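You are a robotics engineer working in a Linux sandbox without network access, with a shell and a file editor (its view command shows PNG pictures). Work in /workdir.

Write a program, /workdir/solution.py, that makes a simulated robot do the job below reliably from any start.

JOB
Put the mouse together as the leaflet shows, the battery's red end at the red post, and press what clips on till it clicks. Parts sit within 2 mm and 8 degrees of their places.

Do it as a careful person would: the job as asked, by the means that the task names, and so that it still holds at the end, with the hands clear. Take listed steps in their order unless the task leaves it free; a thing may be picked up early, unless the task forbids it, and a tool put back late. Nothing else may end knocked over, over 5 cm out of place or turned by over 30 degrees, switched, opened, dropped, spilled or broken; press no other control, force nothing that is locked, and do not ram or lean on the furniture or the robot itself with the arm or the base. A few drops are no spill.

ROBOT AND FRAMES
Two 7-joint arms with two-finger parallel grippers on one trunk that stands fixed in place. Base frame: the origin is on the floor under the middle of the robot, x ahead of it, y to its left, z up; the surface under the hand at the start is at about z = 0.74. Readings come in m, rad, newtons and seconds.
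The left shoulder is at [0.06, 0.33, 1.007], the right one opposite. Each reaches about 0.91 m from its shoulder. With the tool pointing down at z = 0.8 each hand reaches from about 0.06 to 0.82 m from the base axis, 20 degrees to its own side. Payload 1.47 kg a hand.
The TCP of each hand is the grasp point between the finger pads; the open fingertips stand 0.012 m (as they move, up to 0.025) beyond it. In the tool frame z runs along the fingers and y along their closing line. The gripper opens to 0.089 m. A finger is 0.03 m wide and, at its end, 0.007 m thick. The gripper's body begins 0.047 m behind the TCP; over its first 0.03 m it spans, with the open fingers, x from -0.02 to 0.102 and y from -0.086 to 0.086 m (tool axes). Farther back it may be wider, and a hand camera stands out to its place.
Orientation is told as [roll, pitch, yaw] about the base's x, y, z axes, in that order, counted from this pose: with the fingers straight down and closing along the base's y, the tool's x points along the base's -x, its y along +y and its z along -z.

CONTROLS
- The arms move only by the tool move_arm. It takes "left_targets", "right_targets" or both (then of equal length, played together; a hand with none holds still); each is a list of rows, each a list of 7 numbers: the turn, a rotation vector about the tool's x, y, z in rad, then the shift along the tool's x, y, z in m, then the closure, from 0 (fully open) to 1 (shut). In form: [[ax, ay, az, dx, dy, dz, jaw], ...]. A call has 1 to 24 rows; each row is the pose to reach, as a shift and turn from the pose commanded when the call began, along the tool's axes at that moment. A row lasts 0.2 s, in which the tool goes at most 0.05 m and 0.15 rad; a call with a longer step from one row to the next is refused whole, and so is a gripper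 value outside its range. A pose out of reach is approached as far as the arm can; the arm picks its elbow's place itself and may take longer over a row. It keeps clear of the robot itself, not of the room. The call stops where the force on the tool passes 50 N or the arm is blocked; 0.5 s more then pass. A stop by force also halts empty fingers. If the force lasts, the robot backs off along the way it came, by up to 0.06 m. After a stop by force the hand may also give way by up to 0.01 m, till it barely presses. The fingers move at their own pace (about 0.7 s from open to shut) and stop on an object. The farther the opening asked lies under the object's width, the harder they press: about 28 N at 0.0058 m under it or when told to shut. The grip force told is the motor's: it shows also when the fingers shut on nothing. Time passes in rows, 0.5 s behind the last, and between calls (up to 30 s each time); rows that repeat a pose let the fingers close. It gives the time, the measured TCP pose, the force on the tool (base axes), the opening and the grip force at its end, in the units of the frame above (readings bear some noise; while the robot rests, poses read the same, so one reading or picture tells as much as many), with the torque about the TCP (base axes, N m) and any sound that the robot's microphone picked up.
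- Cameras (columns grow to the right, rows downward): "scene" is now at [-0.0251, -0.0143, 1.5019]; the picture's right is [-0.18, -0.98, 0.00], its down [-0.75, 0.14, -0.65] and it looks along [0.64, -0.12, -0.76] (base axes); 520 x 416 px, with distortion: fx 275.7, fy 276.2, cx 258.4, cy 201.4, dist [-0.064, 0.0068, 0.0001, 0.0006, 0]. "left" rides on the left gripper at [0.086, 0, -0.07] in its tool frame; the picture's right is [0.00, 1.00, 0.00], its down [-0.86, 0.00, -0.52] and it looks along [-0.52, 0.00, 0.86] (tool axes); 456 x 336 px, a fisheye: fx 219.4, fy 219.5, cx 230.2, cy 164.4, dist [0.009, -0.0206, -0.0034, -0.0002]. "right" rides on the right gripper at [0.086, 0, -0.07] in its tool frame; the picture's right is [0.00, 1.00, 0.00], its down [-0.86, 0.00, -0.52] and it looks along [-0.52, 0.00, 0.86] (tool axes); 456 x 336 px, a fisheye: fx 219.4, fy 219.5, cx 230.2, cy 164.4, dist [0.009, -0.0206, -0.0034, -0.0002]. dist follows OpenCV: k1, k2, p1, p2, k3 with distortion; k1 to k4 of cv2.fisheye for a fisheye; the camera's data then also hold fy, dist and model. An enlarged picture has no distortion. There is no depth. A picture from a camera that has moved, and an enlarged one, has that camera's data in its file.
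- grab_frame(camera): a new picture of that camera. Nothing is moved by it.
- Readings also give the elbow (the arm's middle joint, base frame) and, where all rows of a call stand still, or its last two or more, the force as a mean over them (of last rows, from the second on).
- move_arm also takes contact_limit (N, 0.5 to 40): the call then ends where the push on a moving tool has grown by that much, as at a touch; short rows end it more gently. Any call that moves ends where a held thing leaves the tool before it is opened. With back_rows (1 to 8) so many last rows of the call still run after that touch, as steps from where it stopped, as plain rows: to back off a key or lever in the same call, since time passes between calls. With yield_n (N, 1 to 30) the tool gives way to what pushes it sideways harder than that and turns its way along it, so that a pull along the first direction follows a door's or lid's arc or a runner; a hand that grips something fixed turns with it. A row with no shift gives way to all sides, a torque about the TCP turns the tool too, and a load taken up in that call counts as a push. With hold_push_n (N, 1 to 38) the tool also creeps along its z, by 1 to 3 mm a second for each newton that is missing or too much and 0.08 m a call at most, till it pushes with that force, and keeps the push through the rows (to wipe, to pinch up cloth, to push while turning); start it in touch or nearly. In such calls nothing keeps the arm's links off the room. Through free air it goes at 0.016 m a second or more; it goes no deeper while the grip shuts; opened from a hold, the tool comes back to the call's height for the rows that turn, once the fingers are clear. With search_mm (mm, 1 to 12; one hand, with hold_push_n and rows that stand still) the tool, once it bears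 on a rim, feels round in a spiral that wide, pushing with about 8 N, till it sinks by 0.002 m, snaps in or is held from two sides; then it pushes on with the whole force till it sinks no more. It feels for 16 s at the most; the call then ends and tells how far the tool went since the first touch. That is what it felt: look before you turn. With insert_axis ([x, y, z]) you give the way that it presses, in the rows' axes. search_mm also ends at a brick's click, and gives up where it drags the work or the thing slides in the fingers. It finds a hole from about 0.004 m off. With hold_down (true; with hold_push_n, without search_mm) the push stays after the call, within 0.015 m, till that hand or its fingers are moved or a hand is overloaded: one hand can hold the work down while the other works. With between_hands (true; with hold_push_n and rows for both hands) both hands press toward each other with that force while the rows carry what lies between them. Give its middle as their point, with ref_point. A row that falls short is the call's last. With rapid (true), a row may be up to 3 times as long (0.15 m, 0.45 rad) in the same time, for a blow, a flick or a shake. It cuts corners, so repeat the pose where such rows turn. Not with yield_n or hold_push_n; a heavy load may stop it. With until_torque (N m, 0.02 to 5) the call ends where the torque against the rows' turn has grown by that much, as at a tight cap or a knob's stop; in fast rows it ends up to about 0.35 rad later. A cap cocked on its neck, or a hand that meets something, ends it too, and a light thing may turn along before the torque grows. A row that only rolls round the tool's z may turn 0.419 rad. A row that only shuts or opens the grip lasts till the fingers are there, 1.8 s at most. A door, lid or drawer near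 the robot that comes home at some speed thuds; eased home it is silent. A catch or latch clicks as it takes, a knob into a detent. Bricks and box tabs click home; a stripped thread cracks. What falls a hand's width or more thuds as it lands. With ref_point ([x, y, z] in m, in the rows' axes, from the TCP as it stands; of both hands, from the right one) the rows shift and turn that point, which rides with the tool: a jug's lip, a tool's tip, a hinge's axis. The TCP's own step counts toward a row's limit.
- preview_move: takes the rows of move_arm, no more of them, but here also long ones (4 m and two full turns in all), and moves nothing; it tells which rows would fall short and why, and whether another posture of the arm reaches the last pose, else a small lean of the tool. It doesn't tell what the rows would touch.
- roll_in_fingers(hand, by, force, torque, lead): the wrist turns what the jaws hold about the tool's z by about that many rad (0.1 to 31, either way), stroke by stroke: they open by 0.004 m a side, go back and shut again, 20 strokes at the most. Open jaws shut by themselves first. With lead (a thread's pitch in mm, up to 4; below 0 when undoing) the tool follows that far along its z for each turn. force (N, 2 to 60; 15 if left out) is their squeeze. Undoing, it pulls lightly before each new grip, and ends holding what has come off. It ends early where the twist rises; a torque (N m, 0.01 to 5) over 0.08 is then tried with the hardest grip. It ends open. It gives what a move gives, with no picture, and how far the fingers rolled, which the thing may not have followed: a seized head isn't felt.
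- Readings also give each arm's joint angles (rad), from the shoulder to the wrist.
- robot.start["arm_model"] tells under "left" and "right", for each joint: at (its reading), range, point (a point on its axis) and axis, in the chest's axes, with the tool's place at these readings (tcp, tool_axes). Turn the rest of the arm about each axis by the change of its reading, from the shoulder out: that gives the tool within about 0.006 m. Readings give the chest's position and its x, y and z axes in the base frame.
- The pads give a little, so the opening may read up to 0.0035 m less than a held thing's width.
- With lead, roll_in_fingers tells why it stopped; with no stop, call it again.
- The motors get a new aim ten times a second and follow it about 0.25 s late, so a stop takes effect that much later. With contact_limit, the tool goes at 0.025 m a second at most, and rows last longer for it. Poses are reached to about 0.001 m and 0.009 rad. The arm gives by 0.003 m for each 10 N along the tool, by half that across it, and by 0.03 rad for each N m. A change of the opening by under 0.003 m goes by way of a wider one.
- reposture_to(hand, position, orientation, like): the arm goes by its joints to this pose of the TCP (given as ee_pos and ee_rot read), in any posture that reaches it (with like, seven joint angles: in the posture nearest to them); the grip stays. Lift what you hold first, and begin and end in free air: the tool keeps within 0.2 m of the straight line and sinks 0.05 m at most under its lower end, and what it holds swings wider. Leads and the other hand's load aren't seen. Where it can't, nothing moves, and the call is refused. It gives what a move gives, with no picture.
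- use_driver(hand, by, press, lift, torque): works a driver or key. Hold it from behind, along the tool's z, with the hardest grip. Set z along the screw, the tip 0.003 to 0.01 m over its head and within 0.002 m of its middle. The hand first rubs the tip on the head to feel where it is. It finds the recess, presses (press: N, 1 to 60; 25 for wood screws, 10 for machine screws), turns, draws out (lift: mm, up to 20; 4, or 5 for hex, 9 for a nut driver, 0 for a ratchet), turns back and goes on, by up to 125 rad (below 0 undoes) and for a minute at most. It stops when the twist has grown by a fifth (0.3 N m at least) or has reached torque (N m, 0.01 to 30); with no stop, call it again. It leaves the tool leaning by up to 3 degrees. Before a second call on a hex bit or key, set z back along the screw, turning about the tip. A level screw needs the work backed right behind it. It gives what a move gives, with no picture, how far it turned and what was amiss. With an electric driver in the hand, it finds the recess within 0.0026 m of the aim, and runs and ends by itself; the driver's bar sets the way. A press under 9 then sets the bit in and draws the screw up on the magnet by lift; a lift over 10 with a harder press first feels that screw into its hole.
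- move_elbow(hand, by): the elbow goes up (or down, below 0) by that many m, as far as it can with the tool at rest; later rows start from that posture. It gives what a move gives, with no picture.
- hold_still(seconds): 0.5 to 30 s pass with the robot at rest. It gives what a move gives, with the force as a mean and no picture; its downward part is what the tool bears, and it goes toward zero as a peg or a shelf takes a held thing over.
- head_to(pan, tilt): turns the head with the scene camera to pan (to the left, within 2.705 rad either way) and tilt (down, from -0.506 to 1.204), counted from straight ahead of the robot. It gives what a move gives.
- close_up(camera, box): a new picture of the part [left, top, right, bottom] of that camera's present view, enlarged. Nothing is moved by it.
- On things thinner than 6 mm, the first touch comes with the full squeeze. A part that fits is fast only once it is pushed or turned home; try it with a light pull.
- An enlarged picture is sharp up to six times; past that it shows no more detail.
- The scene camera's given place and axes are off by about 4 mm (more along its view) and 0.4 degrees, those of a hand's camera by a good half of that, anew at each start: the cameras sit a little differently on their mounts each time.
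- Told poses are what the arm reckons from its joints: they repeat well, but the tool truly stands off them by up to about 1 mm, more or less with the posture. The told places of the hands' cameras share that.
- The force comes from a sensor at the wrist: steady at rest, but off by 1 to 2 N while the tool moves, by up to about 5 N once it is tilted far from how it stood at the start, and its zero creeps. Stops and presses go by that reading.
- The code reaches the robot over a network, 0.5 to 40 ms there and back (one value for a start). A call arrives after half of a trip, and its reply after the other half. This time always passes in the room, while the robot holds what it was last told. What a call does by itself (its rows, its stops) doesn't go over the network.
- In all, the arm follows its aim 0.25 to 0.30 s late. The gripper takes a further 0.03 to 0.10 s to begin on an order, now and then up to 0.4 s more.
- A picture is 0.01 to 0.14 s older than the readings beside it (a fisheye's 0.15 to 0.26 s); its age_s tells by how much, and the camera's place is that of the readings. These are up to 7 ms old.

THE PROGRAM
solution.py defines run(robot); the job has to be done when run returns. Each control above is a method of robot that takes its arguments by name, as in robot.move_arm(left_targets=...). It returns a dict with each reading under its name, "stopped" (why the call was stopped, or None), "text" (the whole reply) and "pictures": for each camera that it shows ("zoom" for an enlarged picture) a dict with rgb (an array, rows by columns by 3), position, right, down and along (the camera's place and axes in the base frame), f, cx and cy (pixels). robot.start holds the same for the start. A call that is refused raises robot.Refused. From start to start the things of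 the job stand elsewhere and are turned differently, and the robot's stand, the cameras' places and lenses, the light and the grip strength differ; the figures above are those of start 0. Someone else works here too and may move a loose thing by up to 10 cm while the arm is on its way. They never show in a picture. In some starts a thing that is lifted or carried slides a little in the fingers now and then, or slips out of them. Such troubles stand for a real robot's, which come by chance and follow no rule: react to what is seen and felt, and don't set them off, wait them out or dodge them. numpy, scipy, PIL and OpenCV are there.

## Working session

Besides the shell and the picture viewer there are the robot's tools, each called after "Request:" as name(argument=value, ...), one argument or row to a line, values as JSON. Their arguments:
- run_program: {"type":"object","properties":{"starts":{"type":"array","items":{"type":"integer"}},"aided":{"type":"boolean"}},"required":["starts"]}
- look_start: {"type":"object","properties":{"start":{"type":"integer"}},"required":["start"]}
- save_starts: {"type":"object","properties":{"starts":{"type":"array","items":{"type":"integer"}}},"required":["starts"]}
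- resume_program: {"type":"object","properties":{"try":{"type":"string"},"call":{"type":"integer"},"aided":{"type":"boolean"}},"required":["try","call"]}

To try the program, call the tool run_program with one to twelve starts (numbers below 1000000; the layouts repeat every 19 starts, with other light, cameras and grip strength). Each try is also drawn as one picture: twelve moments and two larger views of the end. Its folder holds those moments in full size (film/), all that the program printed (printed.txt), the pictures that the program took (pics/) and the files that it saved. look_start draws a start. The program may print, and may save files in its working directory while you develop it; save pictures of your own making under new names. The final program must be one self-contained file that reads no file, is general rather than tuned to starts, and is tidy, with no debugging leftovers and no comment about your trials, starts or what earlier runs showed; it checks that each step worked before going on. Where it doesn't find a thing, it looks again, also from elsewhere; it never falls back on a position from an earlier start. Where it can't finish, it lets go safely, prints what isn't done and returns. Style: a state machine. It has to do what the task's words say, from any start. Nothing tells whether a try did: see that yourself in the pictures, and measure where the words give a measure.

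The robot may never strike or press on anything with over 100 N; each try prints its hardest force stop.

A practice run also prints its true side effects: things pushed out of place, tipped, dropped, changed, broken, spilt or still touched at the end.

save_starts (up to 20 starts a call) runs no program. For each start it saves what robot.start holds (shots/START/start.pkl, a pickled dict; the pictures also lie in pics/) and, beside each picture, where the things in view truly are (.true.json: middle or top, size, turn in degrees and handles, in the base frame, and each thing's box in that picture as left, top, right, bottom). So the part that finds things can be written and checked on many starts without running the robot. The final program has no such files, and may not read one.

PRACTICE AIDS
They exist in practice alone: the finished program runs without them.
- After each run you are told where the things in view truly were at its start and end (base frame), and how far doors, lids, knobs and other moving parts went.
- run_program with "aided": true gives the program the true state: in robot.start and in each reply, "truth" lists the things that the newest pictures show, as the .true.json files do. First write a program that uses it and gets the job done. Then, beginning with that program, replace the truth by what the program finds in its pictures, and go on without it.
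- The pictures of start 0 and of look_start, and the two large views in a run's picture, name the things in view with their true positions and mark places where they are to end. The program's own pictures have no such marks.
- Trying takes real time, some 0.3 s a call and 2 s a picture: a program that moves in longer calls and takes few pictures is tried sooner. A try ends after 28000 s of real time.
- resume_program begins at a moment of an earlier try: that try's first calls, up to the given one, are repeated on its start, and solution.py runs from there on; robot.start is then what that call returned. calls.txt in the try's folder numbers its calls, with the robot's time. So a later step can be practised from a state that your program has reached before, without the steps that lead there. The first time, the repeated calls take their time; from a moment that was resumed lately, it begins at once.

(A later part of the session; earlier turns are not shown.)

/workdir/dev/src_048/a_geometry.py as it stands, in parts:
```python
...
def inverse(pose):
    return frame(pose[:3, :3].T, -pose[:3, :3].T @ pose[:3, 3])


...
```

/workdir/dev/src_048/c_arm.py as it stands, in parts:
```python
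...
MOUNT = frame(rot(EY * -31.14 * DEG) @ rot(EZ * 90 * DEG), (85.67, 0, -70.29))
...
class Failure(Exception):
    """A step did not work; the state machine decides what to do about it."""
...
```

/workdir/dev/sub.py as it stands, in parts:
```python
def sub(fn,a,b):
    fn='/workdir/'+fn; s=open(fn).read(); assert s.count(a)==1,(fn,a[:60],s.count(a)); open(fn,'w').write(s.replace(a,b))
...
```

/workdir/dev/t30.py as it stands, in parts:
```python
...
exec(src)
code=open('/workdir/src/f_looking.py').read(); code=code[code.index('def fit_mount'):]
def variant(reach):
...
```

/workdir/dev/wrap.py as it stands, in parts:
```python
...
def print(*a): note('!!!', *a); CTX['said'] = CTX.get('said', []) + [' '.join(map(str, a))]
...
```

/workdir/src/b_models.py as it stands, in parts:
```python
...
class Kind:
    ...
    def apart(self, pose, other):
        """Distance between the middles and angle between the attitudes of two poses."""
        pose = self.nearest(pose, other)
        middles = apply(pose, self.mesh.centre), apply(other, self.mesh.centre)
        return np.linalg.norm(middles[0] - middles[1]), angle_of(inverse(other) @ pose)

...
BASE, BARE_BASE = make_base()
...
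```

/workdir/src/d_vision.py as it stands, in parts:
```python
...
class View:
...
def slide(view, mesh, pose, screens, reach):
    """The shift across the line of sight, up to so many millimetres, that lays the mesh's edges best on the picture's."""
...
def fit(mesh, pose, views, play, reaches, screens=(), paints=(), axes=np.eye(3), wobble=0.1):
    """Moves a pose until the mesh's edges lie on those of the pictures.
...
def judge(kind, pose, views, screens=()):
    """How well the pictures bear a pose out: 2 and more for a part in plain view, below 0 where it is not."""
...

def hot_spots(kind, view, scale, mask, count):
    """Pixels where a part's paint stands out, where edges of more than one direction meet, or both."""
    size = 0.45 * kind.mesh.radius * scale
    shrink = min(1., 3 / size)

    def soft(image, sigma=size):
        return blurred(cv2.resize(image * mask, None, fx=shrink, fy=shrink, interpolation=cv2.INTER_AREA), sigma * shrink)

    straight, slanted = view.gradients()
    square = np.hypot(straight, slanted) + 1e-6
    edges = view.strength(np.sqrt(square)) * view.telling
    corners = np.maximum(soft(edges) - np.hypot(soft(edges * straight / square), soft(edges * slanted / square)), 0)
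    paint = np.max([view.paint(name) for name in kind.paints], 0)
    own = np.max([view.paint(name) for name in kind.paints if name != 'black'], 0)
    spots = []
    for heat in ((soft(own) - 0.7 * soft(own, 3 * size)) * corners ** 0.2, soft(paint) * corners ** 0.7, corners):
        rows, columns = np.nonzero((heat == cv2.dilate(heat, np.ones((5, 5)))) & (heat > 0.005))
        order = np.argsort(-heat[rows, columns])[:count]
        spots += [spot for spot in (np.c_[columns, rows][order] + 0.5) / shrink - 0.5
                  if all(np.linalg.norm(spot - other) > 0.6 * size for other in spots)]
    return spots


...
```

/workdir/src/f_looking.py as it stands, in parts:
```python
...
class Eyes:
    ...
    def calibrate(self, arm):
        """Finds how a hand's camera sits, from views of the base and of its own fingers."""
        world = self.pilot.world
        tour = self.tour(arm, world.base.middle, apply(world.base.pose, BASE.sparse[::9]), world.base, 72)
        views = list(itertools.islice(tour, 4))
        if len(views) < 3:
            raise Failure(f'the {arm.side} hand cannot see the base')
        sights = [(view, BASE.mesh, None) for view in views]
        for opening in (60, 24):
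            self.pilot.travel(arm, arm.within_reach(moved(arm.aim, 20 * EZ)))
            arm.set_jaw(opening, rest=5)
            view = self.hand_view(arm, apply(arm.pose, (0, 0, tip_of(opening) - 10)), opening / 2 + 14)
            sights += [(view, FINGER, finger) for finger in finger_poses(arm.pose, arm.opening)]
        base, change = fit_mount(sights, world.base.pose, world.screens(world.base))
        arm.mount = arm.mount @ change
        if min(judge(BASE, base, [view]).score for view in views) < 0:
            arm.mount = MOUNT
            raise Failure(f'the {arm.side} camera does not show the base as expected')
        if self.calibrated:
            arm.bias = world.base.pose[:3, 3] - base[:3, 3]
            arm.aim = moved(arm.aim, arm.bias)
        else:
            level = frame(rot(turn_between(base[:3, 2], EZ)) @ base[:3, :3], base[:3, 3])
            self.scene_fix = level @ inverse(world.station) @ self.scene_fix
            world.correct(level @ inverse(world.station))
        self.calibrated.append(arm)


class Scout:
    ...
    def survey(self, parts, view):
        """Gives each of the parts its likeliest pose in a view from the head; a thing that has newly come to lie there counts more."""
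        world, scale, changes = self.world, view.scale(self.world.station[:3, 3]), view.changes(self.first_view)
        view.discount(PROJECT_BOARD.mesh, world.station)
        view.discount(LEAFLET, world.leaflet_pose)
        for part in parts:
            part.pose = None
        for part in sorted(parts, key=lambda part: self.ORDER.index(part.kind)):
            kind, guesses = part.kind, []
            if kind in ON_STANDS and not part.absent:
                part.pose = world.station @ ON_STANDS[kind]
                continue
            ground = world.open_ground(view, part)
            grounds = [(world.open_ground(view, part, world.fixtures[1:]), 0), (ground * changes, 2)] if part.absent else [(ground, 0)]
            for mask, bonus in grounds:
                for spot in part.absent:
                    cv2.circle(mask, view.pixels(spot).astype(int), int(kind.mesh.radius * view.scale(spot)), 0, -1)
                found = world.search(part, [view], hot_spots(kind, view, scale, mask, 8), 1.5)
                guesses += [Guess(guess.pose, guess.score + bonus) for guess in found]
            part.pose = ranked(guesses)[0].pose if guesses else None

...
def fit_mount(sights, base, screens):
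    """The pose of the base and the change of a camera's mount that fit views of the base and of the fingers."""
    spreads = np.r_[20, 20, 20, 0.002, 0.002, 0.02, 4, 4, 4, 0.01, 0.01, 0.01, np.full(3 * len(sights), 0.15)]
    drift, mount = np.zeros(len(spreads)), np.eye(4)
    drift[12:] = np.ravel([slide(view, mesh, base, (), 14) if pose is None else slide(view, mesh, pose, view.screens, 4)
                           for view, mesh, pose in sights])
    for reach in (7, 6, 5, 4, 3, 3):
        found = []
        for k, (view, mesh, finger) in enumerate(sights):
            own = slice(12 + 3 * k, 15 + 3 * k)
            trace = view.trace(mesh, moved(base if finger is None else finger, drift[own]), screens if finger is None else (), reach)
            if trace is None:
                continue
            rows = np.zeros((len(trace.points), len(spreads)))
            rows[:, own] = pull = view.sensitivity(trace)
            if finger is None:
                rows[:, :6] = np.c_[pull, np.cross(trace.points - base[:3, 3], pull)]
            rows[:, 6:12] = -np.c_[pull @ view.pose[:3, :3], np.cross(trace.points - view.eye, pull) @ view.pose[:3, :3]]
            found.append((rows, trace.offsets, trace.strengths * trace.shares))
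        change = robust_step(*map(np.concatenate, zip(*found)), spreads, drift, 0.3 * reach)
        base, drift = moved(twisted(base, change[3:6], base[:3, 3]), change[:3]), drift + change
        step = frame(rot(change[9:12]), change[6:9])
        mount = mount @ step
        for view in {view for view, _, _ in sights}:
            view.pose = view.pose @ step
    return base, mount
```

View /workdir/runs/049_start27/film.png

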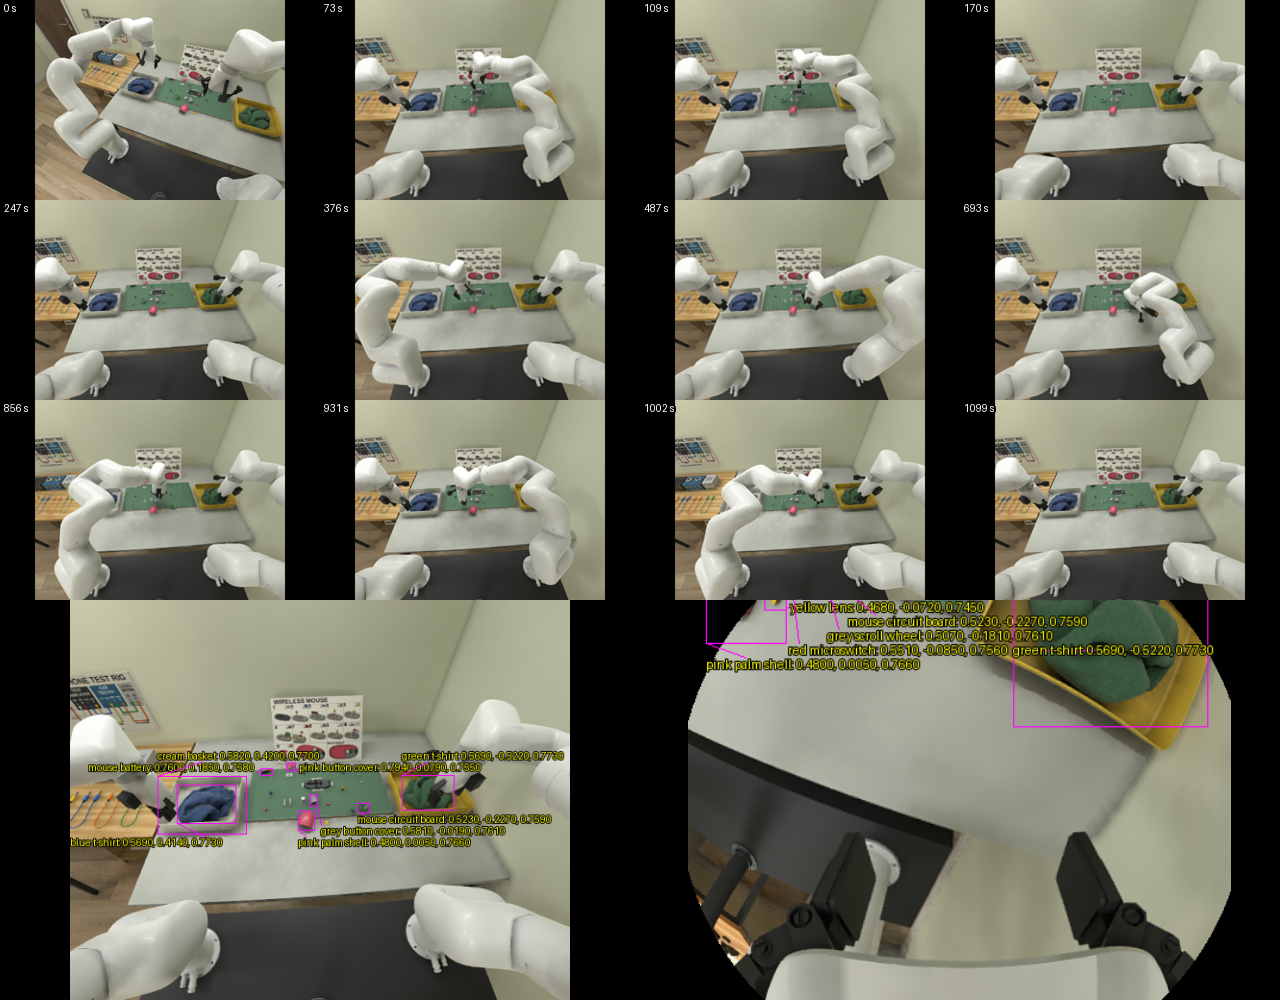

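```bash
cd /workdir && python - <<'E'
exec(open('/workdir/dev/sub.py').read())
sub('src/d_vision.py','''def hot_spots(kind, view, scale, mask, count):
    """Pixels where a part's paint stands out, where edges of more than one direction meet, or both."""''','''def hot_spots(kind, view, scale, mask, count, any_paint=True):
    """Pixels where a part's paint stands out, or where edges of more than one direction meet, on that paint or on any."""''')
sub('src/d_vision.py',"    for heat in ((soft(own) - 0.7 * soft(own, 3 * size)) * corners ** 0.2, soft(paint) * corners ** 0.7, corners):","    for heat in ((soft(own) - 0.7 * soft(own, 3 * size)) * corners ** 0.2, soft(paint) * corners ** 0.7, corners * any_paint):")
sub('src/f_looking.py',"hot_spots(kind, view, scale, mask, 8), 1.5)","hot_spots(kind, view, scale, mask, 8, bonus > 0), 1.5)")
sub('src/f_looking.py','''        base, change = fit_mount(sights, world.base.pose, world.screens(world.base))
        arm.mount = arm.mount @ change
        if min(judge(BASE, base, [view]).score for view in views) < 0:
            arm.mount = MOUNT
            raise Failure(f'the {arm.side} camera does not show the base as expected')
''','''        base, mount = world.base.pose, arm.mount
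        for _ in range(2):
            screens = [(mesh, base @ inverse(world.base.pose) @ pose) for mesh, pose in world.screens(world.base)]
            base, change = fit_mount(sights, base, screens)
            mount = mount @ change
        for view in views:
            seen = fit(BASE.mesh, base, [view], (1, 1, 1, 1e-4, 1e-4, 1e-4), (4, 3, 3))
            if judge(BASE, seen, [view]).score < 0 or BASE.apart(seen, base)[0] > 2:
                raise Failure(f'the {arm.side} camera does not show the base as expected')
        arm.mount = mount
''')
sub('src/f_looking.py',"slide(view, mesh, base, (), 14)","slide(view, mesh, base, (), 30)")
E
cat > solution.py <<'E'
import numpy as np
def run(robot):
    s = robot.start
    print(s['text'][:700])
    for k in ('right_ee_pos', 'right_ee_rot', 'right_joint angles', 'right_ft_force', 'right_elbow'): print(k, s[k])
    robot.grab_frame(camera='scene'); robot.close_up(camera='scene', box=[170, 110, 430, 318]); robot.grab_frame(camera='right')
E
```

```text
(no output)
```

Request:
resume_program(
  try="049_start27",
  call=362,
  aided=true,
)

```text
start 27: the program ran to its end; ended at 589 s after 3 calls; force stops 0; side effects: ms lens is still touched; ms board is still touched; picture: runs/050_start27/film.png
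truly, at the start (base frame, m): blue receiver middle [0.624, 0.153, 0.759], turned -89.0 degrees; brass weight middle [0.739, 0.009, 0.759], turned 105.0 degrees; brass weight middle [0.628, -0.155, 0.759], turned -163.0 degrees; yellow lens middle [0.471, -0.072, 0.745], turned -10.0 degrees; mouse circuit board middle [0.572, 0.082, 0.767], turned -90.0 degrees; grey scroll wheel middle [0.732, -0.173, 0.764], turned -90.0 degrees; mouse battery middle [0.76, 0.185, 0.758], turned -70.0 degrees; red microswitch middle [0.551, -0.085, 0.756], turned 93.0 degrees; red microswitch middle [0.541, 0.168, 0.756], turned 169.0 degrees; white speed button middle [0.574, 0.016, 0.763], turned 109.0 degrees; pink button cover middle [0.794, 0.079, 0.755], turned 139.0 degrees; grey button cover middle [0.577, -0.019, 0.761], turned 27.0 degrees; pink palm shell middle [0.48, 0.005, 0.766], turned 161.0 degrees; blue t-shirt middle [0.569, 0.414, 0.773], its own corners (two of the hem, then the upper outer ends) [[0.689, 0.377, 0.746], [0.576, 0.476, 0.746], [0.557, 0.449, 0.745], [0.613, 0.339, 0.745]], the middle of its top edge [0.505, 0.437, 0.749], 20% lying open; cream basket middle [0.582, 0.42, 0.77], turned -90.0 degrees; green project board middle [0.637, -0.048, 0.753], turned -90.0 degrees
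truly, at the end (base frame, m): blue receiver middle [0.624, 0.153, 0.759], turned -89.0 degrees; brass weight middle [0.739, 0.009, 0.759], turned 105.0 degrees; brass weight middle [0.628, -0.155, 0.759], turned -164.0 degrees; yellow lens middle [0.303, -0.209, 0.937], turned -176.0 degrees; mouse circuit board middle [0.496, -0.153, 0.759], turned -98.0 degrees; grey scroll wheel middle [0.462, -0.124, 0.75], turned -1.0 degrees; mouse battery middle [0.76, 0.185, 0.758], turned -70.0 degrees; red microswitch middle [0.551, -0.085, 0.756], turned 93.0 degrees; red microswitch middle [0.541, 0.168, 0.756], turned 169.0 degrees; white speed button middle [0.574, 0.016, 0.763], turned 109.0 degrees; pink button cover middle [0.794, 0.079, 0.755], turned 139.0 degrees; grey button cover middle [0.577, -0.019, 0.761], turned 27.0 degrees; pink palm shell middle [0.48, 0.005, 0.766], turned 161.0 degrees; blue t-shirt middle [0.569, 0.414, 0.773], its own corners (two of the hem, then the upper outer ends) [[0.689, 0.377, 0.746], [0.576, 0.476, 0.746], [0.557, 0.449, 0.745], [0.613, 0.339, 0.745]], the middle of its top edge [0.505, 0.437, 0.749], 20% lying open; cream basket middle [0.582, 0.42, 0.77], turned -90.0 degrees; green project board middle [0.637, -0.048, 0.753], turned -90.0 degrees
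clock: 588.5
left_ee_pos: [0.3688, 0.3998, 1.0012]
left_ee_rot: [0.002, 0.003, 2.761]
left_ft_force: [0.1, 0.3, 0.2]
left_torque: [-0.02, 0.03, 0.0]
left_opening: 0.0275
left_finger_force: 0.1
left_joint angles: [-0.209, -0.552, -0.012, 2.449, -0.003, 1.243, -0.599]
left_elbow: [-0.046, 0.308, 1.2839]
right_ee_pos: [0.3222, -0.2043, 0.9198]
right_ee_rot: [-2.429, -0.836, -0.813]
right_ft_force: [5.4, 1.9, 4.3]
right_torque: [0.18, -0.97, 0.2]
right_opening: 0.0161
right_finger_force: 23.5
right_joint angles: [0.41, 1.07, -0.199, 1.511, 0.312, 2.697, -0.538]
right_elbow: [0.322, -0.2271, 1.1031]
right joints allow a turn about the tool's z of: [5.76, -4.363]
the right wrist leant on something
right_ee_pos [0.3222, -0.2043, 0.9198]
right_ee_rot [-2.429, -0.836, -0.813]
right_joint angles [0.41, 1.07, -0.199, 1.511, 0.312, 2.697, -0.538]
right_ft_force [5.4, 1.9, 4.3]
right_elbow [0.322, -0.2271, 1.1031]
```

```bash
cd /workdir; ls; wc -l src/*.py dev/src/*.py 2>/dev/null; cat dev/build.sh dev/go.sh
```

```text
__pycache__
dev
pics
runs
shots
solution.py
src
start0
tools_truth.py
   252 src/a_geometry.py
   236 src/b_models.py
   255 src/c_arm.py
   303 src/d_vision.py
   287 src/e_world.py
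   358 src/f_looking.py
   302 src/g_planner.py
   194 src/h_hands.py
   267 src/i_job.py
     4 src/j_run.py
  2458 total
#!/bin/bash
# usage: dev/build.sh [dev/eN.py]  -> solution.py
cd /workdir; cat src/*.py "$@" > solution.py
#!/bin/bash
# usage: dev/go.sh ["python statements"]  -> solution.py with the dev wrapper
cd /workdir; (cat src/*.py dev/wrap.py; echo "$1") > solution.py; python -m py_compile solution.py && echo built
```

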